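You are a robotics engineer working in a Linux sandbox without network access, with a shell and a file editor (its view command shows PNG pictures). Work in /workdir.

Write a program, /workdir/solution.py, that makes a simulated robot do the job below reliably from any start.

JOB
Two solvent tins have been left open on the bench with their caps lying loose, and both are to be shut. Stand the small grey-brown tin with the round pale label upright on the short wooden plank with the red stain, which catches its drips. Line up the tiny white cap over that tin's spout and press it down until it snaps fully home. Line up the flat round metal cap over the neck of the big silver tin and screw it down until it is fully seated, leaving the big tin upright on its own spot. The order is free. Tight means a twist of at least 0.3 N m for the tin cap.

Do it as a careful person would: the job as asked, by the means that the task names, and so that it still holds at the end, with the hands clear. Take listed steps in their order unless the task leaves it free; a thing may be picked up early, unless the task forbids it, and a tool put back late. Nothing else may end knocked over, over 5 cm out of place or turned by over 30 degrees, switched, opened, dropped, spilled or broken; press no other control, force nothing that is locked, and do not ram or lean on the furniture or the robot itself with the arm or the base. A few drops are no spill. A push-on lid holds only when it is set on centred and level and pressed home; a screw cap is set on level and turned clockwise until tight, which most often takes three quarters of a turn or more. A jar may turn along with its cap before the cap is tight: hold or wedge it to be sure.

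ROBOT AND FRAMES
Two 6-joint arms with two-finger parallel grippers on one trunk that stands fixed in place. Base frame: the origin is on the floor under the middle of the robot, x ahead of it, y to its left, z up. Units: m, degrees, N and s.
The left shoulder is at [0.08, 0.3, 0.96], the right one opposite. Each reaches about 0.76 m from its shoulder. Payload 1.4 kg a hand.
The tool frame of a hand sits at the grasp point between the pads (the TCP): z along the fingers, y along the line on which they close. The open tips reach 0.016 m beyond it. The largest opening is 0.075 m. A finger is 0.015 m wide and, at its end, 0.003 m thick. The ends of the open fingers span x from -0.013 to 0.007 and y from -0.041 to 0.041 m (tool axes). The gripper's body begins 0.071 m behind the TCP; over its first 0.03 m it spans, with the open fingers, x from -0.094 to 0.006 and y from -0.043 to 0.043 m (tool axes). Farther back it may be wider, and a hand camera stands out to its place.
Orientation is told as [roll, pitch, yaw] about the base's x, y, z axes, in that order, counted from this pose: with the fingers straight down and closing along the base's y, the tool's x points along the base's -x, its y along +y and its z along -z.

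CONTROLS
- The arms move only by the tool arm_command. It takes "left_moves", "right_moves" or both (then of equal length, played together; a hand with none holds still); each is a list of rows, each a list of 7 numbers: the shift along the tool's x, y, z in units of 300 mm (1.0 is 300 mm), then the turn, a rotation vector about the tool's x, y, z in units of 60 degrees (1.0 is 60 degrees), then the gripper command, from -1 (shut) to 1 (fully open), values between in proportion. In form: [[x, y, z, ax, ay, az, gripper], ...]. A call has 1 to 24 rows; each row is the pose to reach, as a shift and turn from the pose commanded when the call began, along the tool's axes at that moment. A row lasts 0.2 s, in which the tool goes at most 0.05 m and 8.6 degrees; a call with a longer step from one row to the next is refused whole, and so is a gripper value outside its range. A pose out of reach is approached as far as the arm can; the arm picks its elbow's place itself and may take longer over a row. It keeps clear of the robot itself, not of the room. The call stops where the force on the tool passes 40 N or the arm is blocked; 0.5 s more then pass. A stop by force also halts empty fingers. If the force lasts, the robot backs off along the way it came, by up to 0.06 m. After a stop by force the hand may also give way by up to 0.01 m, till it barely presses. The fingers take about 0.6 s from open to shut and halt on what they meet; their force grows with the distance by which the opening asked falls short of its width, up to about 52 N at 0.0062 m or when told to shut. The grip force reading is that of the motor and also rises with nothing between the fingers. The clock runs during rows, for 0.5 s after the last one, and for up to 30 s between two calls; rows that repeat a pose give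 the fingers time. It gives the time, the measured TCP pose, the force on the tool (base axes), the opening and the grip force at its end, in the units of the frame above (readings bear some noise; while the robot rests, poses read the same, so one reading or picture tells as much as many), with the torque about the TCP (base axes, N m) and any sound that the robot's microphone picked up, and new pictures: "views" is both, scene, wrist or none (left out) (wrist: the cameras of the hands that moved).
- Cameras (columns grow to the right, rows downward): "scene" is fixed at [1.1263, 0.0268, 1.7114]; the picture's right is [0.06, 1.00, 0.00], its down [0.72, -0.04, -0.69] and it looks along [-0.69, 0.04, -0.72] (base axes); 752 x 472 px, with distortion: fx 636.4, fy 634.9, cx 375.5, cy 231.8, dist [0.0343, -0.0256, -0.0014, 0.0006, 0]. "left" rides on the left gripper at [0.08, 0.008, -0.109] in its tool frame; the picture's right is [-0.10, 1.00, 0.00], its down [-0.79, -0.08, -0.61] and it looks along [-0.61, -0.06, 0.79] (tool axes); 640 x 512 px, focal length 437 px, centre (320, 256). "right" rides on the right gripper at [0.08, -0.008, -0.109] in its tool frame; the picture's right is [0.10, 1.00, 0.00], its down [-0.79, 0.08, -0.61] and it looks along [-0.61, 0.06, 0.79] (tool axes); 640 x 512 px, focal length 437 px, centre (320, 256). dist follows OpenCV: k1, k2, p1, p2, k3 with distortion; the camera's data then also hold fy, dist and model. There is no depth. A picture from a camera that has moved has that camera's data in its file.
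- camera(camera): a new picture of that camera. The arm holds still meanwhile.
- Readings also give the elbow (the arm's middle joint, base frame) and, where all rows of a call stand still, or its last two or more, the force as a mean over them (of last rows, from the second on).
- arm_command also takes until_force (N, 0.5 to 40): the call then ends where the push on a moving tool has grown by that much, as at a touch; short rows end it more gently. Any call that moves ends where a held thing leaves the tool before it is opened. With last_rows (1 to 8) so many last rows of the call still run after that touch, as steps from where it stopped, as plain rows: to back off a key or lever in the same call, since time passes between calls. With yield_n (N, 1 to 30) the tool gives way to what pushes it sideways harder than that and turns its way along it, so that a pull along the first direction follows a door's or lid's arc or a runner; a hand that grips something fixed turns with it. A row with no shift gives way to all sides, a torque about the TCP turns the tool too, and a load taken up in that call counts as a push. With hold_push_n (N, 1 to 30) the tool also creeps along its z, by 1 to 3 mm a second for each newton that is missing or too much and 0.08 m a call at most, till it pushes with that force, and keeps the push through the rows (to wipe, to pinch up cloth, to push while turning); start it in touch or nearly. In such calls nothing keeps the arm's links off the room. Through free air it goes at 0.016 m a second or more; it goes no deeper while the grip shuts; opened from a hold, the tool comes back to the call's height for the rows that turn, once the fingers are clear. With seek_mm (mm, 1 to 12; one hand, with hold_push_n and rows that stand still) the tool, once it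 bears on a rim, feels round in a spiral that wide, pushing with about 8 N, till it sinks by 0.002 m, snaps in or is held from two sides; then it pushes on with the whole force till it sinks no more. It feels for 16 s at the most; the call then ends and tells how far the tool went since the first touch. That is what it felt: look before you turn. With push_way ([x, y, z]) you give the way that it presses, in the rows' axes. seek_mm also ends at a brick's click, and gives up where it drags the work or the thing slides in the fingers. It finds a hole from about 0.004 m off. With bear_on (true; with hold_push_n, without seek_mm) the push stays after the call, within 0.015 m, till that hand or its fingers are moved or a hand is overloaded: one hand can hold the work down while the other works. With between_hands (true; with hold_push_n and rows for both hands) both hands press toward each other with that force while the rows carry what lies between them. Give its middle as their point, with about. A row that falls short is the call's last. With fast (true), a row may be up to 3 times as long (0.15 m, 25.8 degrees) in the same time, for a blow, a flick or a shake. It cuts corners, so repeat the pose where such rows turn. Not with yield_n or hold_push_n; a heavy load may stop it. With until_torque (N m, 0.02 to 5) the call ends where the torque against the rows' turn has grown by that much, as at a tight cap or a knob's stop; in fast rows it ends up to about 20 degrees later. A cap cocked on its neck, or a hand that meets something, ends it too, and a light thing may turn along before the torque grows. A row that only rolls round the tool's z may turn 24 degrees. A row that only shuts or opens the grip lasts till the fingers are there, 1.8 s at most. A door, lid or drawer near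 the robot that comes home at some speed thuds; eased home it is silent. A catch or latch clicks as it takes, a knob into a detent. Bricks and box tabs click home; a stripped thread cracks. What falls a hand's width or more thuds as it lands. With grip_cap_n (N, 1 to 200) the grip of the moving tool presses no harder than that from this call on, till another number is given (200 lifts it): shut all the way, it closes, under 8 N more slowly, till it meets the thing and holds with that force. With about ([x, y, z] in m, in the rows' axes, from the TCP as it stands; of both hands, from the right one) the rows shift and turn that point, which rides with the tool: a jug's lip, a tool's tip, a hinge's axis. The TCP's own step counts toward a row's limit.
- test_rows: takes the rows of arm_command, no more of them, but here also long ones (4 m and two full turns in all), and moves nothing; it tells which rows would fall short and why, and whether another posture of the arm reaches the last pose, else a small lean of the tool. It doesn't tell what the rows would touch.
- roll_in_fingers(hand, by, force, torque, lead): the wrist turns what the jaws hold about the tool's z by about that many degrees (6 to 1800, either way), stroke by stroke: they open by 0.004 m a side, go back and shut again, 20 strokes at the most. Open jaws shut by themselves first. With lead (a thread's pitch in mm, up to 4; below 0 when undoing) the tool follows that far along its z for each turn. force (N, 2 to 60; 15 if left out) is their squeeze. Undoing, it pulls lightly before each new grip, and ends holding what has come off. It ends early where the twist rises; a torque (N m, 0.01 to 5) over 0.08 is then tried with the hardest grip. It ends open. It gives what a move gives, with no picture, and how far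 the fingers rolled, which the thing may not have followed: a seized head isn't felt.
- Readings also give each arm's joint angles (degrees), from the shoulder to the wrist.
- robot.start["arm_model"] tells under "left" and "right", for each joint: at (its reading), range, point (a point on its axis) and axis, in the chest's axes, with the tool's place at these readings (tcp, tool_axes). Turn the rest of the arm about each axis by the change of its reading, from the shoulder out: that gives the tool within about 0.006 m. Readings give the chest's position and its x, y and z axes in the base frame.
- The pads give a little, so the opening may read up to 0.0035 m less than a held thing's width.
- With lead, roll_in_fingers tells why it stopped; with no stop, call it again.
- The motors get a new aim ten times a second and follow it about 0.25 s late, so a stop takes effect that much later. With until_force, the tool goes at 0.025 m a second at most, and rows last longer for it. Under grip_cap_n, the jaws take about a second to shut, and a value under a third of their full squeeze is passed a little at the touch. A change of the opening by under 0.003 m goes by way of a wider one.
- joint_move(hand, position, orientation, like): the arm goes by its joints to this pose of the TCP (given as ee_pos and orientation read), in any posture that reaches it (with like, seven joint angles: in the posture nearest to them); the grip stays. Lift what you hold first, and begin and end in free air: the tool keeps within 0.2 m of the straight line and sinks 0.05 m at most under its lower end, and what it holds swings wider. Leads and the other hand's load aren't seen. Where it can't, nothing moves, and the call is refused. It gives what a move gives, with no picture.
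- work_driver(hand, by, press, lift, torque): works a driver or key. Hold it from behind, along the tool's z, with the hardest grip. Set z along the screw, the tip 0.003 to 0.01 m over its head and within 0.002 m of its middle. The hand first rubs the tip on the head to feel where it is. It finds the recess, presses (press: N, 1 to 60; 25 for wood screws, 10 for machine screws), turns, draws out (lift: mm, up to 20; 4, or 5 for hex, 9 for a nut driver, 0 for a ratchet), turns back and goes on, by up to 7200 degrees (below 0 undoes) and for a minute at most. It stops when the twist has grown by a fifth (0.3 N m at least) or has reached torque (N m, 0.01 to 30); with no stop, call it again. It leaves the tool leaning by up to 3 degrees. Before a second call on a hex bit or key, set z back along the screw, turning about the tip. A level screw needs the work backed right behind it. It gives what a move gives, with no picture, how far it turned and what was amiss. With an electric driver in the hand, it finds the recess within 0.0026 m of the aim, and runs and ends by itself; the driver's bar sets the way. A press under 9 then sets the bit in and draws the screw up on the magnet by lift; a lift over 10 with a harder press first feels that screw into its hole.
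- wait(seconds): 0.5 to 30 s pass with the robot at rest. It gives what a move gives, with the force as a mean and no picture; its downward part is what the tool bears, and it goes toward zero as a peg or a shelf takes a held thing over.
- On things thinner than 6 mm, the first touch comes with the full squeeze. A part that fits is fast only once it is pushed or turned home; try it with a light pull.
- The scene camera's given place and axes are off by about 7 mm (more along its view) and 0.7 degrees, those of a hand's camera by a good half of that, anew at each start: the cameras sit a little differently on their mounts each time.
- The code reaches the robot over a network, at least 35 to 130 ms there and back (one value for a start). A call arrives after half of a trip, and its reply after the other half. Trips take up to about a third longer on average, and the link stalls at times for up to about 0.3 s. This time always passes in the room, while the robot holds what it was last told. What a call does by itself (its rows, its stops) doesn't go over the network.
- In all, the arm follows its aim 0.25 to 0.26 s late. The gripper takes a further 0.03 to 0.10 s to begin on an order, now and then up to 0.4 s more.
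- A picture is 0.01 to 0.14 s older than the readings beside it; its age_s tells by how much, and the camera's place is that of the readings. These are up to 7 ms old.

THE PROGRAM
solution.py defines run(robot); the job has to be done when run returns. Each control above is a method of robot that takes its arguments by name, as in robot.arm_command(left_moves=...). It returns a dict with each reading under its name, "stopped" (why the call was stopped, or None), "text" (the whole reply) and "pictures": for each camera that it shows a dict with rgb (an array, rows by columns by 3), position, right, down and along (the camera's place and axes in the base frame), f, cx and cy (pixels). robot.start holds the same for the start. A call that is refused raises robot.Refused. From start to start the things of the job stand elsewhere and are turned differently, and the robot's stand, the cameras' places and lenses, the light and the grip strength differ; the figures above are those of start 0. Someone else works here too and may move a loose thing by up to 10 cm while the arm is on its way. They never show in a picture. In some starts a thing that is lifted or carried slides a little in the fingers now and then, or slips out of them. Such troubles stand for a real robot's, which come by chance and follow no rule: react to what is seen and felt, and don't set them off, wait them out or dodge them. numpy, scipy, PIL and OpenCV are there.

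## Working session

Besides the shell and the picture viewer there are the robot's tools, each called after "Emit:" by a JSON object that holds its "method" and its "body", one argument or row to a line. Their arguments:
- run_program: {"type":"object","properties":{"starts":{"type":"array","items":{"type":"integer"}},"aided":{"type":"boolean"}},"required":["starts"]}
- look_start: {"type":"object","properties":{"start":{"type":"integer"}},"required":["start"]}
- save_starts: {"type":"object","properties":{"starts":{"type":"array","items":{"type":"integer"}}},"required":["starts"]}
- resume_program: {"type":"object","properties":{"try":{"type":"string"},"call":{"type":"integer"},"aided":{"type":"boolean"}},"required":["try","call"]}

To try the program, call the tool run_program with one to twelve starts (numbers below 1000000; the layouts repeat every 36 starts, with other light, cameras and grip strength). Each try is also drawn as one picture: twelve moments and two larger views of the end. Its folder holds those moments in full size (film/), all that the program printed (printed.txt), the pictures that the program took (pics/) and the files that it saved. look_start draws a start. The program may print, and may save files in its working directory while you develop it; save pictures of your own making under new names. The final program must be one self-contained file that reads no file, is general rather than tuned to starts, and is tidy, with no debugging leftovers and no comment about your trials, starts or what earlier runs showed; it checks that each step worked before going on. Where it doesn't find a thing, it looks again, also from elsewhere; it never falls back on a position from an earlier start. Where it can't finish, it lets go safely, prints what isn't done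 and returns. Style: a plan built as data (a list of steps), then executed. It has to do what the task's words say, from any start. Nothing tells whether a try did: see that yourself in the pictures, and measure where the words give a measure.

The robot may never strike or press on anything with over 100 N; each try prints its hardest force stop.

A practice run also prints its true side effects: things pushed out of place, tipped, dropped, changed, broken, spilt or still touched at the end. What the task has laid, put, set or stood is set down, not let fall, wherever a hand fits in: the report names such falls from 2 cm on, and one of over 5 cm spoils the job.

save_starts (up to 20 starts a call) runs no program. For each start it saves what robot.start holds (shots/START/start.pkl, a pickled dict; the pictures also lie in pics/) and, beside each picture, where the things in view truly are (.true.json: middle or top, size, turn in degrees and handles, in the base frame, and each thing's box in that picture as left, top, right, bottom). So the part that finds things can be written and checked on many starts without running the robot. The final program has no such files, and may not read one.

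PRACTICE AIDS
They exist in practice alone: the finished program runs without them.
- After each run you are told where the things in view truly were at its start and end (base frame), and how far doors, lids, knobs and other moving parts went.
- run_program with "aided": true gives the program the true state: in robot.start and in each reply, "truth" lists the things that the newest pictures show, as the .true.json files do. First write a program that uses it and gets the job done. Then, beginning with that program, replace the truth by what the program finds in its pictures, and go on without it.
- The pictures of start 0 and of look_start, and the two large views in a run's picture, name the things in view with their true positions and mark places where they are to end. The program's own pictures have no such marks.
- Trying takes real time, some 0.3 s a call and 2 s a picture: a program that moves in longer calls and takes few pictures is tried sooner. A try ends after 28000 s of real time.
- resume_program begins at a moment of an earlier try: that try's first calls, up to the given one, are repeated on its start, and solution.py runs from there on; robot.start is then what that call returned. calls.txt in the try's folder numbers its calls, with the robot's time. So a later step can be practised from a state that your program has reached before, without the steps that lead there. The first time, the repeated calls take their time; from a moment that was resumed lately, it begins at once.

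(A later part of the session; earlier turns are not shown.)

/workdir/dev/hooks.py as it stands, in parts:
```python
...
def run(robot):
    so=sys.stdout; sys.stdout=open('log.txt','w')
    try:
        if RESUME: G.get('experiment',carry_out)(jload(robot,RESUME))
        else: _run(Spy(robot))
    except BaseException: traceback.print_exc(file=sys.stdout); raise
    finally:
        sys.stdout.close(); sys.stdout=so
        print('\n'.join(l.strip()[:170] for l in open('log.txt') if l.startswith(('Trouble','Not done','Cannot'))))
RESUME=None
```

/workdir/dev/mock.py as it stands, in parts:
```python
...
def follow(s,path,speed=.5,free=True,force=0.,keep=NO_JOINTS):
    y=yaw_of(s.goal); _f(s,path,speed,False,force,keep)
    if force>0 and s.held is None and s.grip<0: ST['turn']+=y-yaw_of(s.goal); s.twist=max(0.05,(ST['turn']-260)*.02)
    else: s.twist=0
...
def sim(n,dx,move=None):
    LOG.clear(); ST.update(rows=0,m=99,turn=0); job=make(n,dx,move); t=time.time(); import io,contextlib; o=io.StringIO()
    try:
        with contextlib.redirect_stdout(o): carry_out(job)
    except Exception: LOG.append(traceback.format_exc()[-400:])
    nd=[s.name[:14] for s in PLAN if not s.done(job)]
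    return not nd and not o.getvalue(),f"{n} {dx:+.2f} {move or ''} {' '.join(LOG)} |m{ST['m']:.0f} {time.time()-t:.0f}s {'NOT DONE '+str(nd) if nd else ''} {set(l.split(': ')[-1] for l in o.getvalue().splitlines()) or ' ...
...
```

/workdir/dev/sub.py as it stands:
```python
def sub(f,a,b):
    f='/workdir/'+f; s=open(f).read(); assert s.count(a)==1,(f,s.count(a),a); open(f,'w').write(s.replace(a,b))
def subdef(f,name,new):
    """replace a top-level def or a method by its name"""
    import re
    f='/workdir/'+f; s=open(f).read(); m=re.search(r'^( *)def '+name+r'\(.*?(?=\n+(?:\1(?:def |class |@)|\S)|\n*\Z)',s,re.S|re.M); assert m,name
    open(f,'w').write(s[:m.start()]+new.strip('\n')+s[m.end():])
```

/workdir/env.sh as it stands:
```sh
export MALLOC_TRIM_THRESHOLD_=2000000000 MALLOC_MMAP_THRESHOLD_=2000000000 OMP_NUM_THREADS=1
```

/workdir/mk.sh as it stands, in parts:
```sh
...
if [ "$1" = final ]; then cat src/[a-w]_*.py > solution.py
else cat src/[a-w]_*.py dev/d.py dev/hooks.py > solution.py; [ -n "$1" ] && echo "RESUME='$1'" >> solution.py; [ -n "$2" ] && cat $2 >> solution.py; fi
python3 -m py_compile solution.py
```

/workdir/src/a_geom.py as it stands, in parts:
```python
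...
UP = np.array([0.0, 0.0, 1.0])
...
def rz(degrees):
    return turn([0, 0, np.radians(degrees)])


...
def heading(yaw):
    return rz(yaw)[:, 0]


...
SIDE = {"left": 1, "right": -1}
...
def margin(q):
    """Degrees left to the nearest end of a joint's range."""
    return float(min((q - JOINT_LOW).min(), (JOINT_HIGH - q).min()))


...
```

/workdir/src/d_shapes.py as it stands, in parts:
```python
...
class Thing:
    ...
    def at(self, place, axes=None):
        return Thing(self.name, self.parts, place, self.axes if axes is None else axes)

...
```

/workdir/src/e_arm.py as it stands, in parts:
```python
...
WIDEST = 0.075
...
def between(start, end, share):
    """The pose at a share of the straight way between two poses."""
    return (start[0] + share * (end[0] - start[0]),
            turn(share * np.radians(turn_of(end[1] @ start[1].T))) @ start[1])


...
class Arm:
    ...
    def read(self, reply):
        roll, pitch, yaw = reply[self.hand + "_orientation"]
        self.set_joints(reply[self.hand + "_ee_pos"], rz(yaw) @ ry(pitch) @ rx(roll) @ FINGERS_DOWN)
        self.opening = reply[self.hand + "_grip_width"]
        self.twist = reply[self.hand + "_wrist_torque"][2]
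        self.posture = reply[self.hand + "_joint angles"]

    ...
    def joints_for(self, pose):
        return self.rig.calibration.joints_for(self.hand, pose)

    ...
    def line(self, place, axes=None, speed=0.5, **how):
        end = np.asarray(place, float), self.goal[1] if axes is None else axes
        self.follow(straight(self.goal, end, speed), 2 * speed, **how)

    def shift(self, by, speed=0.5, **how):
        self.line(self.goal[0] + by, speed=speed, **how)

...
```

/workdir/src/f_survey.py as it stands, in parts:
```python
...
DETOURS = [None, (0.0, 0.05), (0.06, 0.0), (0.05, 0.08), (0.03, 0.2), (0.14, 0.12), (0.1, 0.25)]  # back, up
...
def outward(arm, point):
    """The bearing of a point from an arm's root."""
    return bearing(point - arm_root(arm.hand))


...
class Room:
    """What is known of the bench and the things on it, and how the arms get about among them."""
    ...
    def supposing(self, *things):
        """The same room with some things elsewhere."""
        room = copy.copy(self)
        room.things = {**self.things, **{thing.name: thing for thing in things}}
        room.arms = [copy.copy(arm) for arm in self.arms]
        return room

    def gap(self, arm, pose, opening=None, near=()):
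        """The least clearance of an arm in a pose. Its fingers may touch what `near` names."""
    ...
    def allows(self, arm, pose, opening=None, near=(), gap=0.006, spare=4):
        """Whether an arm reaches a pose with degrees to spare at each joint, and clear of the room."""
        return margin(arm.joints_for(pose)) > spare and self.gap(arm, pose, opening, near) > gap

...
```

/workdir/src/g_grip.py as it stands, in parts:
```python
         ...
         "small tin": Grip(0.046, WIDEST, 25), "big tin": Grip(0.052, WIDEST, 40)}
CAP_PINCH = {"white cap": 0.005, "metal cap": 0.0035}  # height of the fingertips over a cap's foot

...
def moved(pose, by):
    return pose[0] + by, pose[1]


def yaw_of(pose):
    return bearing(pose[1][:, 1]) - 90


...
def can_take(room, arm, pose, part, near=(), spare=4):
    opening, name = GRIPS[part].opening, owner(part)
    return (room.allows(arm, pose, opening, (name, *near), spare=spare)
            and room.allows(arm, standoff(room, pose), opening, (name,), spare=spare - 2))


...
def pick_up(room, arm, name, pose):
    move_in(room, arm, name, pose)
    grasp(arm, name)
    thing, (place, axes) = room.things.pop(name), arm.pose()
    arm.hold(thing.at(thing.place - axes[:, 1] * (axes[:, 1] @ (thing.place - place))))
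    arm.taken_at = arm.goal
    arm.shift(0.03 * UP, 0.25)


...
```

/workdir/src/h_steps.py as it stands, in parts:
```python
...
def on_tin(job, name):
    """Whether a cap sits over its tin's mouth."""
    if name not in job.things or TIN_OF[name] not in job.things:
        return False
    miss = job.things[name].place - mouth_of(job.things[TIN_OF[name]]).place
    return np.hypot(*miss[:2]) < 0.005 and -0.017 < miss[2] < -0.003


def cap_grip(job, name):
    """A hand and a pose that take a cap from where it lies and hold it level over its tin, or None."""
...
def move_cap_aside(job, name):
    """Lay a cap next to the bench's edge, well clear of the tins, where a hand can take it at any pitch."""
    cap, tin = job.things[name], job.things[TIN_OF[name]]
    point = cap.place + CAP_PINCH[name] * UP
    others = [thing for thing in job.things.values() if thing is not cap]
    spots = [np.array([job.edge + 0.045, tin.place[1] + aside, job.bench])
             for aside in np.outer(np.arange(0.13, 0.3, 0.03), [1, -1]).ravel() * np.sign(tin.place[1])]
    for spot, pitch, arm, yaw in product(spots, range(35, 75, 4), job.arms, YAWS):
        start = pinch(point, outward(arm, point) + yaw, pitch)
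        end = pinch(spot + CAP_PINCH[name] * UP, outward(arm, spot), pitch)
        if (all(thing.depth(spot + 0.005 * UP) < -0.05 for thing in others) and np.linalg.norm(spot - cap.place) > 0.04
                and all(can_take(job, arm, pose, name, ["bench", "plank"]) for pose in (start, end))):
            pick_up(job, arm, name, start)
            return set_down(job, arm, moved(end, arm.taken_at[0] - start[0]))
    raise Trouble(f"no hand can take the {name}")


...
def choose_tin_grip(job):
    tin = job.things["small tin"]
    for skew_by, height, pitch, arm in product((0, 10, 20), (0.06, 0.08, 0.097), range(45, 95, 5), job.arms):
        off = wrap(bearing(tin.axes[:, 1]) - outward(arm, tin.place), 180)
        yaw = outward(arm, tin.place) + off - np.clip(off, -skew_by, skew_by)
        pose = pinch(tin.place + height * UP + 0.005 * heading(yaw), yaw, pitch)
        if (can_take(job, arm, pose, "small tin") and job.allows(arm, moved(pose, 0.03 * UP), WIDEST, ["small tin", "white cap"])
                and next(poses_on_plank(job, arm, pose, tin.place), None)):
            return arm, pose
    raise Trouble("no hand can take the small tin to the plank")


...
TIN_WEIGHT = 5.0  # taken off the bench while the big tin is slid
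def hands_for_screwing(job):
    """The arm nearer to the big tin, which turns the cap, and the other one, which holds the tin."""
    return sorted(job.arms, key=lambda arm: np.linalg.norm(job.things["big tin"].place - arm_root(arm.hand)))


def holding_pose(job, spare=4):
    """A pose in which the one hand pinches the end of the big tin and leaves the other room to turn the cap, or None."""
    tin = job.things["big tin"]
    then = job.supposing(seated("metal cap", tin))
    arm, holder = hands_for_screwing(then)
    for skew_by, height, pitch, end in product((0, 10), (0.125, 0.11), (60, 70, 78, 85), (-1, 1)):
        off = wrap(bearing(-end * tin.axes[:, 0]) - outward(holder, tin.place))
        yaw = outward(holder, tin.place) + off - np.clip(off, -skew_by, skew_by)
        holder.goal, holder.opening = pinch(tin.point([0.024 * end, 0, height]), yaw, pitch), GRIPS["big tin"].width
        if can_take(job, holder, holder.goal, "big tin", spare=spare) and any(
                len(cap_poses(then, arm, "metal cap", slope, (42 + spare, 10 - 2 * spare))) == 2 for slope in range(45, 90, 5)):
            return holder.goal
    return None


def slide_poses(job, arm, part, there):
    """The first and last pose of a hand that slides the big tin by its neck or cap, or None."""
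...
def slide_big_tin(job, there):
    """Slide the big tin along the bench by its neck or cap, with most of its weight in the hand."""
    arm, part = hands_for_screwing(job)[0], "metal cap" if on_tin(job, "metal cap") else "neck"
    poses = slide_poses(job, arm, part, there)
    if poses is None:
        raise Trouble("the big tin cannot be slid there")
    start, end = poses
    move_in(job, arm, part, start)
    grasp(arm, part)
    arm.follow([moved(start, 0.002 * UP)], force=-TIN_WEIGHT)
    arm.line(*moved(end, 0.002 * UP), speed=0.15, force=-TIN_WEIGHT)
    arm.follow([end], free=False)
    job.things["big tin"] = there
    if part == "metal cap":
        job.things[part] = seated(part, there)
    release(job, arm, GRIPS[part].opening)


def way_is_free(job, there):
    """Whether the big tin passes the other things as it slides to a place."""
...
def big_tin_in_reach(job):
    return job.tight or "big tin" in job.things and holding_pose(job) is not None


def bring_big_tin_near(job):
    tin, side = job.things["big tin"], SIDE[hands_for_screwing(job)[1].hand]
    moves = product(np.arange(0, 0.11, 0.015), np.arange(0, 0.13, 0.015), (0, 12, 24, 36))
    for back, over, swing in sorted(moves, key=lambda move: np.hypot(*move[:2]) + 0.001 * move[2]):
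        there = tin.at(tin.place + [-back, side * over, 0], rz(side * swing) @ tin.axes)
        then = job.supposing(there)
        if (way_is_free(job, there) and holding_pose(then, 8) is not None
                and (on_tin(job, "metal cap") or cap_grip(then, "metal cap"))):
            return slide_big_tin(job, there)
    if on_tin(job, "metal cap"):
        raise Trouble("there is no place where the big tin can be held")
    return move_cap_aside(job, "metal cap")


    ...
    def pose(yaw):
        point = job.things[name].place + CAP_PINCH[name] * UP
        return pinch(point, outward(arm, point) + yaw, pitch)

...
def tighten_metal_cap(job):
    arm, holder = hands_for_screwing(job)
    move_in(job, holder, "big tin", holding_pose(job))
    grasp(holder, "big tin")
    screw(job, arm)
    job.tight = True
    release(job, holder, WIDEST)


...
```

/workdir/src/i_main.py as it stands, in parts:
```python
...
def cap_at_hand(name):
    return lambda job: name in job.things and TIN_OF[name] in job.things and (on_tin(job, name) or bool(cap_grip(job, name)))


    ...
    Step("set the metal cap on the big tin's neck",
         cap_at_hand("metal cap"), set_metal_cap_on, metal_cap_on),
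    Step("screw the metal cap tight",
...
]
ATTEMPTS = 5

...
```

View /workdir/runs/027_start31/film.png

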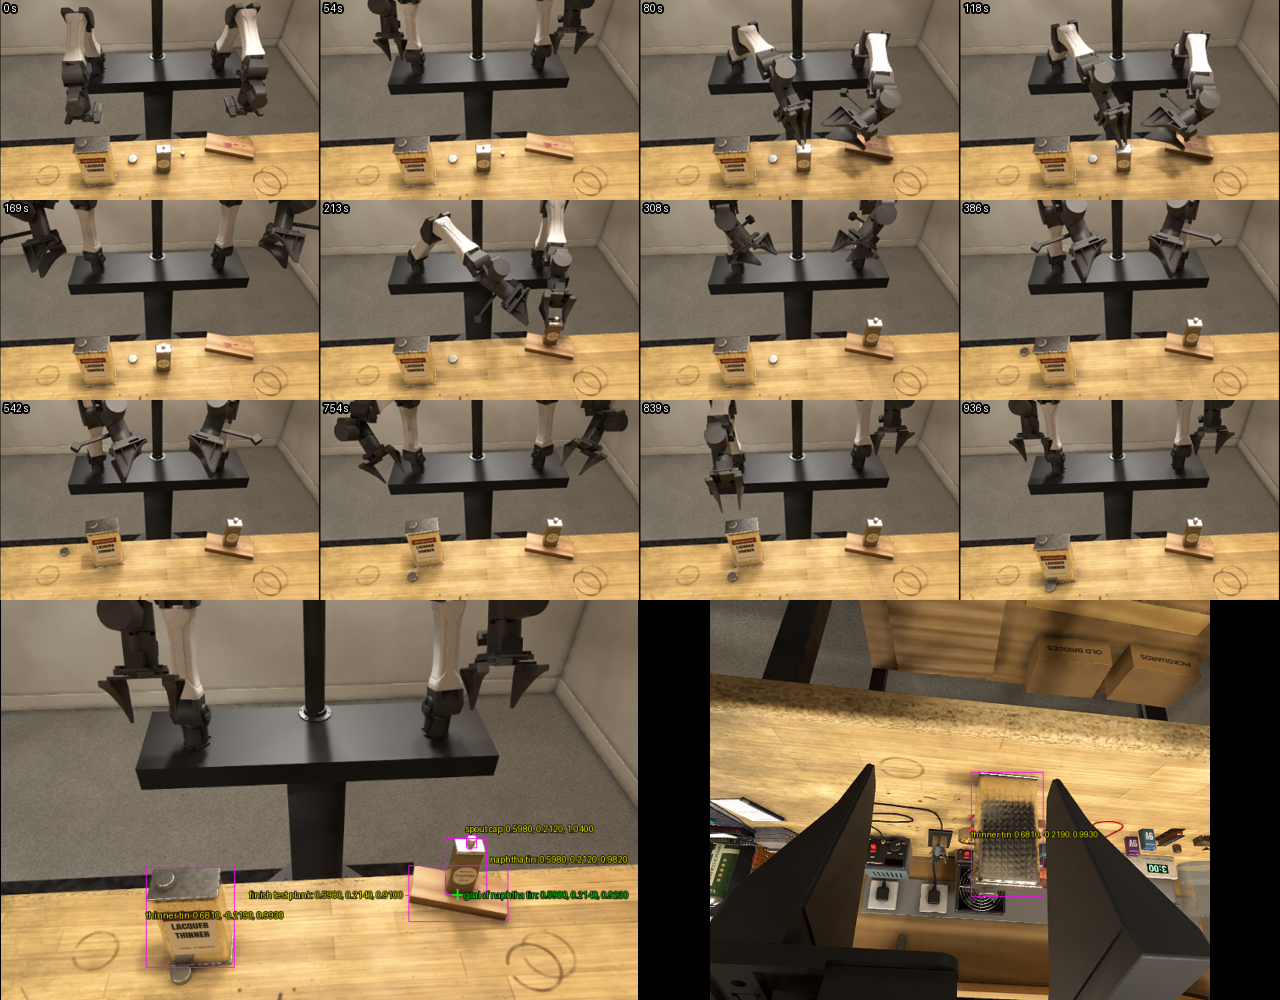

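```bash
cd /workdir && . env.sh && python3 - <<'E'
exec(open('/workdir/dev/sub.py').read())
sub('src/h_steps.py','''    arm, part = hands_for_screwing(job)[0], "metal cap" if on_tin(job, "metal cap") else "neck"
    poses = slide_poses(job, arm, part, there)
    if poses is None:
''','''    arm, part = hands_for_screwing(job)[0], "metal cap" if on_tin(job, "metal cap") else "neck"
    poses = slide_poses(job, arm, part, there)
    if poses is None or part == "metal cap" and not job.tight:
''')
sub('src/h_steps.py','''    arm.follow([moved(start, 0.002 * UP)], force=-TIN_WEIGHT)
    arm.line(*moved(end, 0.002 * UP), speed=0.15, force=-TIN_WEIGHT)
    arm.follow([end], free=False)
''','''    arm.follow([moved(start, 0.002 * UP)], force=-TIN_WEIGHT)
    arm.line(*moved(end, 0.002 * UP), speed=0.15, force=-TIN_WEIGHT)
    arm.shift((end[0] - arm.pose()[0]) * [1, 1, 0], 0.1, force=-TIN_WEIGHT)
    arm.follow([(np.r_[arm.pose()[0][:2], end[0][2]], end[1])], free=False)
''')
sub('src/h_steps.py',"def holding_pose(job, spare=4):","def holding_pose(job, spare):")
sub('src/h_steps.py',"(42 + spare, 10 - 2 * spare)","(40 + spare, 10 - 1.5 * spare)")
sub('src/h_steps.py','and holding_pose(job) is not None','and holding_pose(job, 2 if on_tin(job, "metal cap") else 5) is not None')
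sub('src/h_steps.py','holding_pose(job))','holding_pose(job, 5) or holding_pose(job, 2))')
subdef('src/h_steps.py','bring_big_tin_near','''
def bring_big_tin_near(job):
    tin, side = job.things["big tin"], SIDE[hands_for_screwing(job)[1].hand]
    moves = [] if on_tin(job, "metal cap") else product(np.arange(0, 0.11, 0.015), np.arange(0, 0.13, 0.015), (0, 12, 22))
    for back, over, swing in sorted(moves, key=lambda move: np.hypot(*move[:2]) + 0.001 * move[2]):
        there = tin.at(tin.place + [-back, side * over, 0], rz(side * swing) @ tin.axes)
        then = job.supposing(there)
        if way_is_free(job, there) and holding_pose(then, 11) and cap_grip(then, "metal cap"):
            return slide_big_tin(job, there)
    return move_cap_aside(job, "metal cap")
''')
sub('src/h_steps.py','''                and all(can_take(job, arm, pose, name, ["bench", "plank"]) for pose in (start, end))):''','''                and all(can_take(job, arm, pose, name, ["bench", "plank", tin.name]) for pose in (start, end))):''')
sub('src/g_grip.py','''    return (room.allows(arm, pose, opening, (name, *near), spare=spare)
''','''    return (room.allows(arm, pose, opening, (name, *near), spare=spare) and margin(arm.joints_for(moved(pose, LIFT * UP))) > 0
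''')
sub('src/g_grip.py',"arm.shift(0.03 * UP, 0.25)","arm.shift(LIFT * UP, 0.25)")
sub('src/g_grip.py',"CAP_PINCH = {","LIFT = 0.02\nCAP_PINCH = {")
sub('src/h_steps.py',"moved(pose, 0.03 * UP), WIDEST","moved(pose, LIFT * UP), WIDEST")
sub('src/i_main.py','''         cap_at_hand("metal cap"), set_metal_cap_on''','''         lambda job: cap_at_hand("metal cap")(job) and big_tin_in_reach(job), set_metal_cap_on''')
sub('src/i_main.py',"ATTEMPTS = 5","ATTEMPTS = 6")
sub('dev/hooks.py',"l.strip()[:170]","l.strip()[:130]")
E
(python3 dev/mock.py "[0,1,2,3,5,9]" "[0.02,0,-.02]" > /tmp/m0.txt &  python3 dev/mock.py "[12,16,26,31]" "[0.02,0,-.02]" > /tmp/m1.txt; wait); cat /tmp/m0.txt /tmp/m1.txt | sed -E 's/ w0[^ ]*//g; s/[lr]:wc.*h0.(07|09|11)//; s/SLIDE[^S]*-90 r:mc[^|]*//'
```

```text
0 +0.02   SLIDE[0. 2.]-78 r:nn y7 p60 r:mc y27 p64 l:bt y-68 p85 h0.13 st40/-15 r:mc y56 p75 |m4 16s  
0 +0.00   SLIDE[0. 0.]-78 r:nn y17 p60 r:mc y18 p61 l:bt y-68 p85 h0.13 st40/-15 r:mc y55 p70 |m11 12s  
0 -0.02   r:mc y29 p55 l:bt y-80 p85 h0.13 st45/-25 r:mc y60 p70 |m5 8s  
1 +0.02   SLIDE[-3.  0.]-78 r:nn y12 p60 r:mc y-7 p58 l:bt y-68 p85 h0.13 st45/-10 r:mc y55 p70 |m7 9s  
1 +0.00   SLIDE[0. 1.]-78 r:nn y13 p55 r:mc y24 p58 l:bt y-68 p85 h0.13 st45/-10 r:mc y57 p75 |m4 9s  
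1 -0.02   SLIDE[0. 0.]-78 r:nn y13 p55 r:mc y5 p55 l:bt y-68 p85 h0.13 st45/-10 r:mc y56 p70 |m11 10s  
2 +0.02   SLIDE[0. 2.]-78 r:nn y8 p50 r:mc y0 p52 l:bt y-68 p85 h0.13 st40/-10 r:mc y47 p60 |m4 8s  
2 +0.00   SLIDE[0. 0.]-78 r:nn y9 p45 r:mc y11 p49 l:bt y-68 p85 h0.13 st45/-5 r:mc y51 p60 |m6 6s  
2 -0.02   r:mc y-8 p43 l:bt y-80 p85 h0.12 st45/-30 r:mc y51 p55 |m4 7s  
3 +0.02   SLIDE[-5.  2.]-68 r:nn y8 p60 r:mc y-12 p70 l:bt y-68 p85 h0.13 st45/-5 r:mc y52 p65 |m6 14s  
3 +0.00   SLIDE[-3.  2.]-78 r:nn y8 p55 r:mc y-11 p61 l:bt y-68 p85 h0.13 st40/-10 r:mc y47 p60 |m10 8s  
3 -0.02   SLIDE[-2.  2.]-78 r:nn y8 p50 r:mc y-10 p55 l:bt y-68 p85 h0.13 st40/-10 r:mc y47 p60 |m4 6s  
5 +0.02   r:mc y30 p55 l:bt y-80 p85 h0.13 st45/-25 r:mc y61 p65 |m11 5s  
5 +0.00   r:mc y21 p52 l:bt y-90 p85 h0.13 st45/-40 r:mc y61 p65 |m10 7s  
5 -0.02   r:mc y12 p49 l:bt y-90 p85 h0.13 st45/-40 r:mc y62 p60 |m4 6s  
9 +0.02   SLIDE[-5.  2.]-78 r:nn y15 p70 r:mc y-5 p76 l:bt y-68 p85 h0.13 st45/-10 r:mc y61 p80 |m5 10s  
9 +0.00   SLIDE[-3.  0.]-78 r:nn y16 p70 r:mc y-4 p64 l:bt y-68 p85 h0.12 st45/-15 r:mc y59 p80 |m6 9s  
9 -0.02   SLIDE[-2.  0.]-78 r:nn y16 p65 r:mc y7 p61 l:bt y-68 p85 h0.13 st45/-10 r:mc y60 p75 |m6 10s  
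12 +0.02   SLIDE[-2.  2.]-90 r:nn y3 p45 r:mc y-14 p49 l:bt y-80 p85 h0.12 st45/-25 r:mc y47 p50 |m11 9s  
12 +0.00   SLIDE[0. 0.]-78 r:nn y4 p45 r:mc y-13 p46 l:bt y-78 p85 h0.13 st45/-15 r:mc y46 p50 |m5 10s  
12 -0.02   r:mc y-12 p40 l:bt y-80 p85 h0.13 st45/-20 r:mc y46 p45 |m8 9s  
16 +0.02   SLIDE[0. 0.]-78 r:nn y13 p50 r:mc y25 p52 l:bt y-78 p85 h0.12 st45/-25 r:mc y56 p65 |m7 7s  
16 +0.00   r:mc y6 p49 l:bt y-80 p85 h0.13 st45/-25 r:mc y56 p60 |m5 7s  
16 -0.02   r:mc y-3 p46 l:bt y-90 p85 h0.12 st45/-40 r:mc y57 p55 |m5 6s  
26 +0.02   r:mc y-2 p43 l:bt y-90 p85 h0.13 st45/-35 r:mc y57 p55 |m5 5s  
26 +0.00   r:mc y29 p46 l:bt y-90 p78 h0.13 st45/-25 r:mc y57 p50 |m11 6s  
26 -0.02   r:mc y30 p46 l:bt y-90 p78 h0.13 st45/-30 r:mc y58 p45 |m7 7s  
31 +0.02   r:mc y17 p43 SLIDE[-7.  6.]-78 r:nn y7 p70 r:mc y-5 p58 l:bt y-68 p85 h0.13 st45/-10 r:mc y56 p70 |m6 15s  
31 +0.00   r:mc y8 p39 SLIDE[-6.  4.]-78 r:nn y7 p65 r:mc y-5 p55 l:bt y-68 p85 h0.13 st45/-10 r:mc y55 p70 |m5 15s  
31 -0.02   SLIDE[-7.  0.]-78 r:nn y7 p60 r:mc y-12 p67 r:mc y-12 p67 r:mc y-12 p67 r:mc y-12 p67 r:mc y-12 p67 r:mc y-12 p67 SLIDE[7. 0.]-90 r:nn y9 p60 SLIDE[-7.  0.]-78 r:nn y7 p60 SLIDE[7. 0.]-90 r:nn y9 p60 SLIDE[-7.  0.]-78 r:nn y7 p60 SLIDE[7. 0.]-90 r:nn y9 p60 SLIDE[-7.  0.]-78 r:nn y7 p60 SLIDE[7. 0.]-90 r:nn y9 p60 SLIDE[-7.  0.]-78 r:nn y7 p60 SLIDE[7. 0.]-90 r:nn y9 p60 SLIDE[-7.  0.]-78 r:nn y7 p60 SLIDE[7. 0.]-90 r:nn y9 p60 |m9 35s NOT DONE ['bring the big ', 'set the metal ', 'screw the meta'] {'the right arm has no clear way.'}
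```

```bash
cd /workdir && . env.sh && cat > /tmp/q.py <<'E'
__name__='x'
exec(open('/workdir/dev/mock.py').read())
_t=Room.travel
def travel(s,arm,goals):
    goals=list(goals) if isinstance(goals,list) else goals
    try: _t(s,arm,goals)
    except Trouble:
        print(arm.goal[0],yaw_of(arm.goal),s.gap(arm,arm.goal),margin(arm.joints_for(arm.goal)),'->',goals[0][0],yaw_of(goals[0]),s.gap(arm,goals[0]),margin(arm.joints_for(goals[0])),s.things['big tin'].place,s.edge,file=sys.stderr)
        for pose in (arm.goal,goals[0]):
          for st in DETOURS[1:]:
            p=(np.minimum(pose[0]-st[0]*heading(outward(arm,pose[0]))+st[1]*UP,[1,1,1.17]),pose[1]); print(st,[round(s.gap(arm,between(pose,p,k))*1000) for k in np.linspace(0,1,9)],round(margin(arm.joints_for(p))),file=sys.stderr)
        raise SystemExit
Room.travel=travel
sim(31,-.02)
E
python3 /tmp/q.py
```

```text
[ 0.6  -0.12  0.94] -11.878139752098647 0.015730628890825674 48.489447869188474 -> [ 0.59 -0.25  1.11] 5.870855442726949 0.016608284895975937 56.36737861939203 [ 0.59 -0.22  0.9 ] 0.5199999999999999
(0.0, 0.05) [16, 15, 15, 15, 15, 15, 15, 15, 15] 48
(0.06, 0.0) [16, 16, 16, 16, 15, 14, 13, 16, 20] 47
(0.05, 0.08) [16, 15, 14, 13, 13, 12, 11, 18, 18] 48
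(0.03, 0.2) [16, 15, 15, 19, 22, 23, 22, 24, 49] 36
(0.14, 0.12) [16, 13, 11, 16, 20, 25, 39, 43, 60] 45
(0.1, 0.25) [16, 14, 13, 16, 19, 18, 25, 55, 84] 46
(0.0, 0.05) [17, 23, 29, 35, 42, 48, 54, 60, 67] 41
(0.06, 0.0) [17, 17, 17, 17, 17, 23, 27, 27, 27] 71
(0.05, 0.08) [17, 24, 31, 38, 45, 52, 59, 66, 73] 53
(0.03, 0.2) [17, 24, 31, 38, 45, 52, 59, 66, 73] 48
(0.14, 0.12) [17, 24, 31, 38, 54, 63, 70, 88, 100] 57
(0.1, 0.25) [17, 24, 31, 38, 45, 52, 59, 71, 83] 58
```

```bash
cd /workdir && ls && wc -l src/*.py && cat mk.sh
```

```text
__pycache__
dev
env.sh
mk.sh
pics
runs
shots
solution.py
src
start0
survey.py
  124 src/a_geom.py
  198 src/b_calib.py
   78 src/c_view.py
  145 src/d_shapes.py
  135 src/d_things.py
  197 src/e_arm.py
  197 src/f_survey.py
   95 src/g_grip.py
  337 src/h_steps.py
   83 src/i_main.py
 1589 total
#!/bin/bash
# ./mk.sh [RUN/jobN.pkl] : dev build ; ./mk.sh final
cd /workdir
if [ "$1" = final ]; then cat src/[a-w]_*.py > solution.py
else cat src/[a-w]_*.py dev/d.py dev/hooks.py > solution.py; [ -n "$1" ] && echo "RESUME='$1'" >> solution.py; [ -n "$2" ] && cat $2 >> solution.py; fi
python3 -m py_compile solution.py
```

```bash
cd /workdir && cat src/f_survey.py
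```

```text
# ---------------------------------------------------------------- the room

# Poses of the left hand (x, y, z, yaw, pitch, roll); the right hand mirrors them.
REST = (0.30, 0.32, 1.10, 0, 30, 0)
SURVEY = np.array([(0.36, 0.33, 1.07, -40, 50, -30), (0.37, 0.31, 1.07, -35, 35, -80), (0.38, 0.13, 1.15, -65, 40, -80),
                   (0.46, 0.21, 1.14, 0, 35, -60), (0.29, 0.15, 1.14, 5, 40, 0), (0.43, 0.22, 1.14, 25, 50, 80),
                   (0.54, 0.13, 1.19, -30, 50, 80), (0.49, 0.20, 1.20, -20, 40, 80), (0.46, 0.40, 1.16, -20, 50, 80)])
ELSEWHERE = np.array([-0.02, 0.04, 0.01, 12, 0, 0])

# The hand as balls in the tool frame (x, y, z, radius); a finger's y counts from its pad.
FINGER_BALLS = np.array([[x, y, z, radius] for xs, y, z, radius in [
    ((0.002, -0.01), 0.0015, 0.012, 0.004), ((0.001, -0.019), 0.003, 0.0, 0.006),
    ((0.0, -0.016, -0.032), 0.004, -0.017, 0.008), ((-0.003, -0.026, -0.05), 0.008, -0.037, 0.011),
    ((-0.004, -0.032, -0.06, -0.088), 0.016, -0.063, 0.016)] for x in xs])
BODY_BALLS = np.array([[x, y, -0.085, 0.028] for x in (-0.02, -0.07) for y in (-0.022, 0.022)] + [
    [-0.044, 0, -0.125, 0.047], [-0.044, 0, -0.17, 0.045], [0.04, 0, -0.115, 0.022], [0.085, 0, -0.116, 0.027]])
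DETOURS = [None, (0.0, 0.05), (0.06, 0.0), (0.05, 0.08), (0.03, 0.2), (0.14, 0.12), (0.1, 0.25)]  # back, up


def mirrored(hand, x, y, z, yaw, pitch, roll):
    side = SIDE[hand]
    return np.array([x, side * y, z]), aim(side * yaw, pitch, side * roll)


def outward(arm, point):
    """The bearing of a point from an arm's root."""
    return bearing(point - arm_root(arm.hand))


def balls_of(arm, pose, opening):
    """Centres and radii of the balls that stand for an arm, and which of them are fingers or load."""
    tips = [(FINGER_BALLS + [0, opening / 2, 0, 0]) * [1, side, 1, 1] for side in (-1, 1)]
    if arm.held is not None:
        tips += [np.r_[arm.held.point([0, 0, height]), 0.027] for height in np.arange(0.027, arm.held.parts[0].top, 0.03)]
    balls = np.vstack(tips + [BODY_BALLS])
    joints = forward(arm.hand, inverse(arm.hand, *pose))[2]
    links = np.vstack([np.linspace(joints[2], joints[3], 6), (joints[3] + joints[4]) / 2])
    centres = np.vstack([pose[0] + balls[:, :3] @ pose[1].T, links])
    return centres, np.r_[balls[:, 3], [0.042] * len(links)], np.arange(len(centres)) < len(balls) - len(BODY_BALLS)


class Room:
    """What is known of the bench and the things on it, and how the arms get about among them."""

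    def __init__(self, robot):
        self.rig = Rig(robot)
        self.arms = list(self.rig.arms.values())
        self.things = {}
        self.bench = self.edge = None

    def other(self, arm):
        return self.arms[arm.hand == self.arms[0].hand]

    def supposing(self, *things):
        """The same room with some things elsewhere."""
        room = copy.copy(self)
        room.things = {**self.things, **{thing.name: thing for thing in things}}
        room.arms = [copy.copy(arm) for arm in self.arms]
        return room

    def gap(self, arm, pose, opening=None, near=()):
        """The least clearance of an arm in a pose. Its fingers may touch what `near` names."""
        centres, radii, fingers = balls_of(arm, pose, arm.opening if opening is None else opening)
        gaps = {name: -thing.depth(centres) for name, thing in self.things.items()}
        gaps["bench"] = np.maximum(self.edge - centres[:, 0], centres[:, 2] - self.bench)
        other = self.other(arm)
        other_centres, other_radii, _ = balls_of(other, other.goal, other.opening)
        gaps["arm"] = (np.linalg.norm(centres[:, None] - other_centres, axis=2) - other_radii).min(1) - 0.01
        return min((gap - radii)[~fingers if name in near else slice(None)].min() for name, gap in gaps.items())

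    def allows(self, arm, pose, opening=None, near=(), gap=0.006, spare=4):
        """Whether an arm reaches a pose with degrees to spare at each joint, and clear of the room."""
        return margin(arm.joints_for(pose)) > spare and self.gap(arm, pose, opening, near) > gap

    def route(self, arm, goal):
        """The shortest clear path to a pose out of a few, or None; a load is carried in straight lines."""
        start = arm.goal

        def detour(pose, step):
            if step is None:
                return []
            place = pose[0] - step[0] * heading(outward(arm, pose[0])) + step[1] * UP
            return [(np.minimum(place, [1, 1, self.bench + 0.27]), pose[1])]

        def leg(first, last):
            if arm.held is not None:
                return straight(first, last, 0.6)
            count = len(straight(first, last, 0.6))
            return [self.rig.calibration.true_pose(arm.hand, q, 0.0)
                    for q in np.linspace(arm.joints_for(first), arm.joints_for(last), count + 1)[1:]]

        ends = [(pose[0], self.gap(arm, pose)) for pose in (start, goal)]

        def clear(pose):
            needed = min([0.025] + [min(gap, 0.5 * gap) + 0.15 * np.linalg.norm(pose[0] - place) for place, gap in ends])
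            return self.allows(arm, pose, gap=needed - 0.001, spare=-2)

        ways = [[start] + detour(start, leave) + detour(goal, arrive) + [goal] for leave, arrive in product(DETOURS, repeat=2)]
        for way in sorted(ways, key=lambda way: np.linalg.norm(np.diff([place for place, _ in way], axis=0), axis=1).sum()):
            if all(clear(pose) for pose in way[1:-1]):
                path = [pose for first, last in zip(way, way[1:]) for pose in leg(first, last)]
                if all(clear(pose) for pose in path):
                    return path
        return None

    def travel(self, arm, goals):
        """Go to the first of some poses to which there is a clear way."""
        path = next(filter(None, (self.route(arm, goal) for goal in goals)), None)
        if path is None:
            raise Trouble(f"the {arm.hand} arm has no clear way")
        arm.follow(path, 0.8 if arm.held is None else 0.5)

    def rest(self):
        """Bring both arms back to their resting poses, the one with a clear way first."""
        away = [arm for arm in self.arms if np.linalg.norm(arm.pose()[0] - mirrored(arm.hand, *REST)[0]) > 0.03]
        if len(away) == 2 and self.route(away[0], mirrored(away[0].hand, *REST)) is None:
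            away.reverse()
        for arm in away:
            self.travel(arm, [mirrored(arm.hand, *REST)])
            arm.anchor(arm.command)
            arm.open_to(WIDEST)

    def raise_arms(self):
        for arm in self.arms:
            arm.shift([-0.02, 0, 0.12], 0.7, free=False)
            arm.anchor(inverse(arm.hand, *mirrored(arm.hand, *REST)))

    def survey(self, poses):
        """Pictures from both hands along a tour of poses above the bench."""
        views = []
        for pose in list(poses) + [REST]:
            self.rig.play({arm: arm.commands([mirrored(arm.hand, *pose)] * 2, 1.0) for arm in self.arms})
            if pose is not REST:
                views += [arm.look() for arm in self.arms]
        return views

    def look_round(self):
        """Find all the things; where one is missing, look again from elsewhere."""
        views = []
        self.rest()
        for poses in SURVEY if self.bench is None else SURVEY[::2], SURVEY + ELSEWHERE:
            views += self.survey(poses)
            if self.bench is None and self.rig.calibration.fit(views):
                self.bench = self.rig.calibration.bench
                self.edge = bench_edge(views, self.bench)
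                for arm in self.arms:
                    arm.goal = arm.pose()
            if self.bench is not None:
                self.things = find_things(views, self.bench)
            if len(self.things) == len(THINGS):
                break

    def confirm(self, arm, name):
        """Look whether a thing is still in its place, and take over its sideways shift."""
        view, thing = self.unhidden(arm.look()), self.things[name]
        seen = match(thing, view, 0.005)
        if seen.support < 0.25:
            raise Trouble(f"the {name} is not where it was seen")
        level = across_sight(view, thing.place)[0]
        shift = level * (level @ (seen.place - thing.place))
        self.things[name] = thing.at(thing.place + shift)
        return shift

    def unhidden(self, view, loads=True):
        """A picture without what the other hand's nearer finger, or a thing in a hand, hides."""
        solids = []
        for arm in self.arms:
            place, axes = arm.pose()
            if arm.hand != view.hand:
                side = np.sign((view.eye - place) @ axes[:, 1])
                solids += [place + part @ axes.T for part in finger_parts(arm.opening, side)]
            if loads and arm.held is not None:
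                solids.append(arm.carried().outline(view.eye)[0])
        return view.behind([corners for corners in solids if view.project(corners)[1].min() > 0.02])

    def viewpoints(self, arm, point, sideways):
        """Poses that bring a hand's camera close to a point, to see it as nearly along `sideways` as it can."""
        offset, mount = self.rig.calibration.mount(arm.hand)
        side = SIDE[arm.hand]
        level = bearing(-sideways * np.sign(sideways[1]) * side)
        places = product((0, 12, 24, 36, 48, 60), (0.21, 0.24, 0.27, 0.3, 0.34, 0.38, 0.43, 0.5), (14, 24))
        for askew, distance, dip in sorted(places, key=lambda p: p[1] / np.cos(np.radians(p[0])) + 0.002 * p[2]):
            axes = rz(level + side * askew) @ ry(dip)
            eye, upside_down = point - distance * axes[:, 0], axes[:, [1, 2, 0]]
            sight = np.linspace(eye, point - 0.08 * axes[:, 0], 20)
            if any(thing.depth(sight).max() > -0.015 for thing in self.things.values()):
                continue
            for roll, (pan, tilt) in product((0, -45, 45, -80, 80), ((0, 15), (16, 15), (-16, 15), (0, 3))):
                tool = upside_down @ rz(side * roll) @ ry(pan) @ rx(-tilt) @ mount.T
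                if self.allows(arm, (eye - tool @ offset, tool), gap=0.02):
                    yield eye - tool @ offset, tool
                    break

    def watch(self, arm, point, sideways):
        self.travel(arm, self.viewpoints(arm, point, sideways))
```

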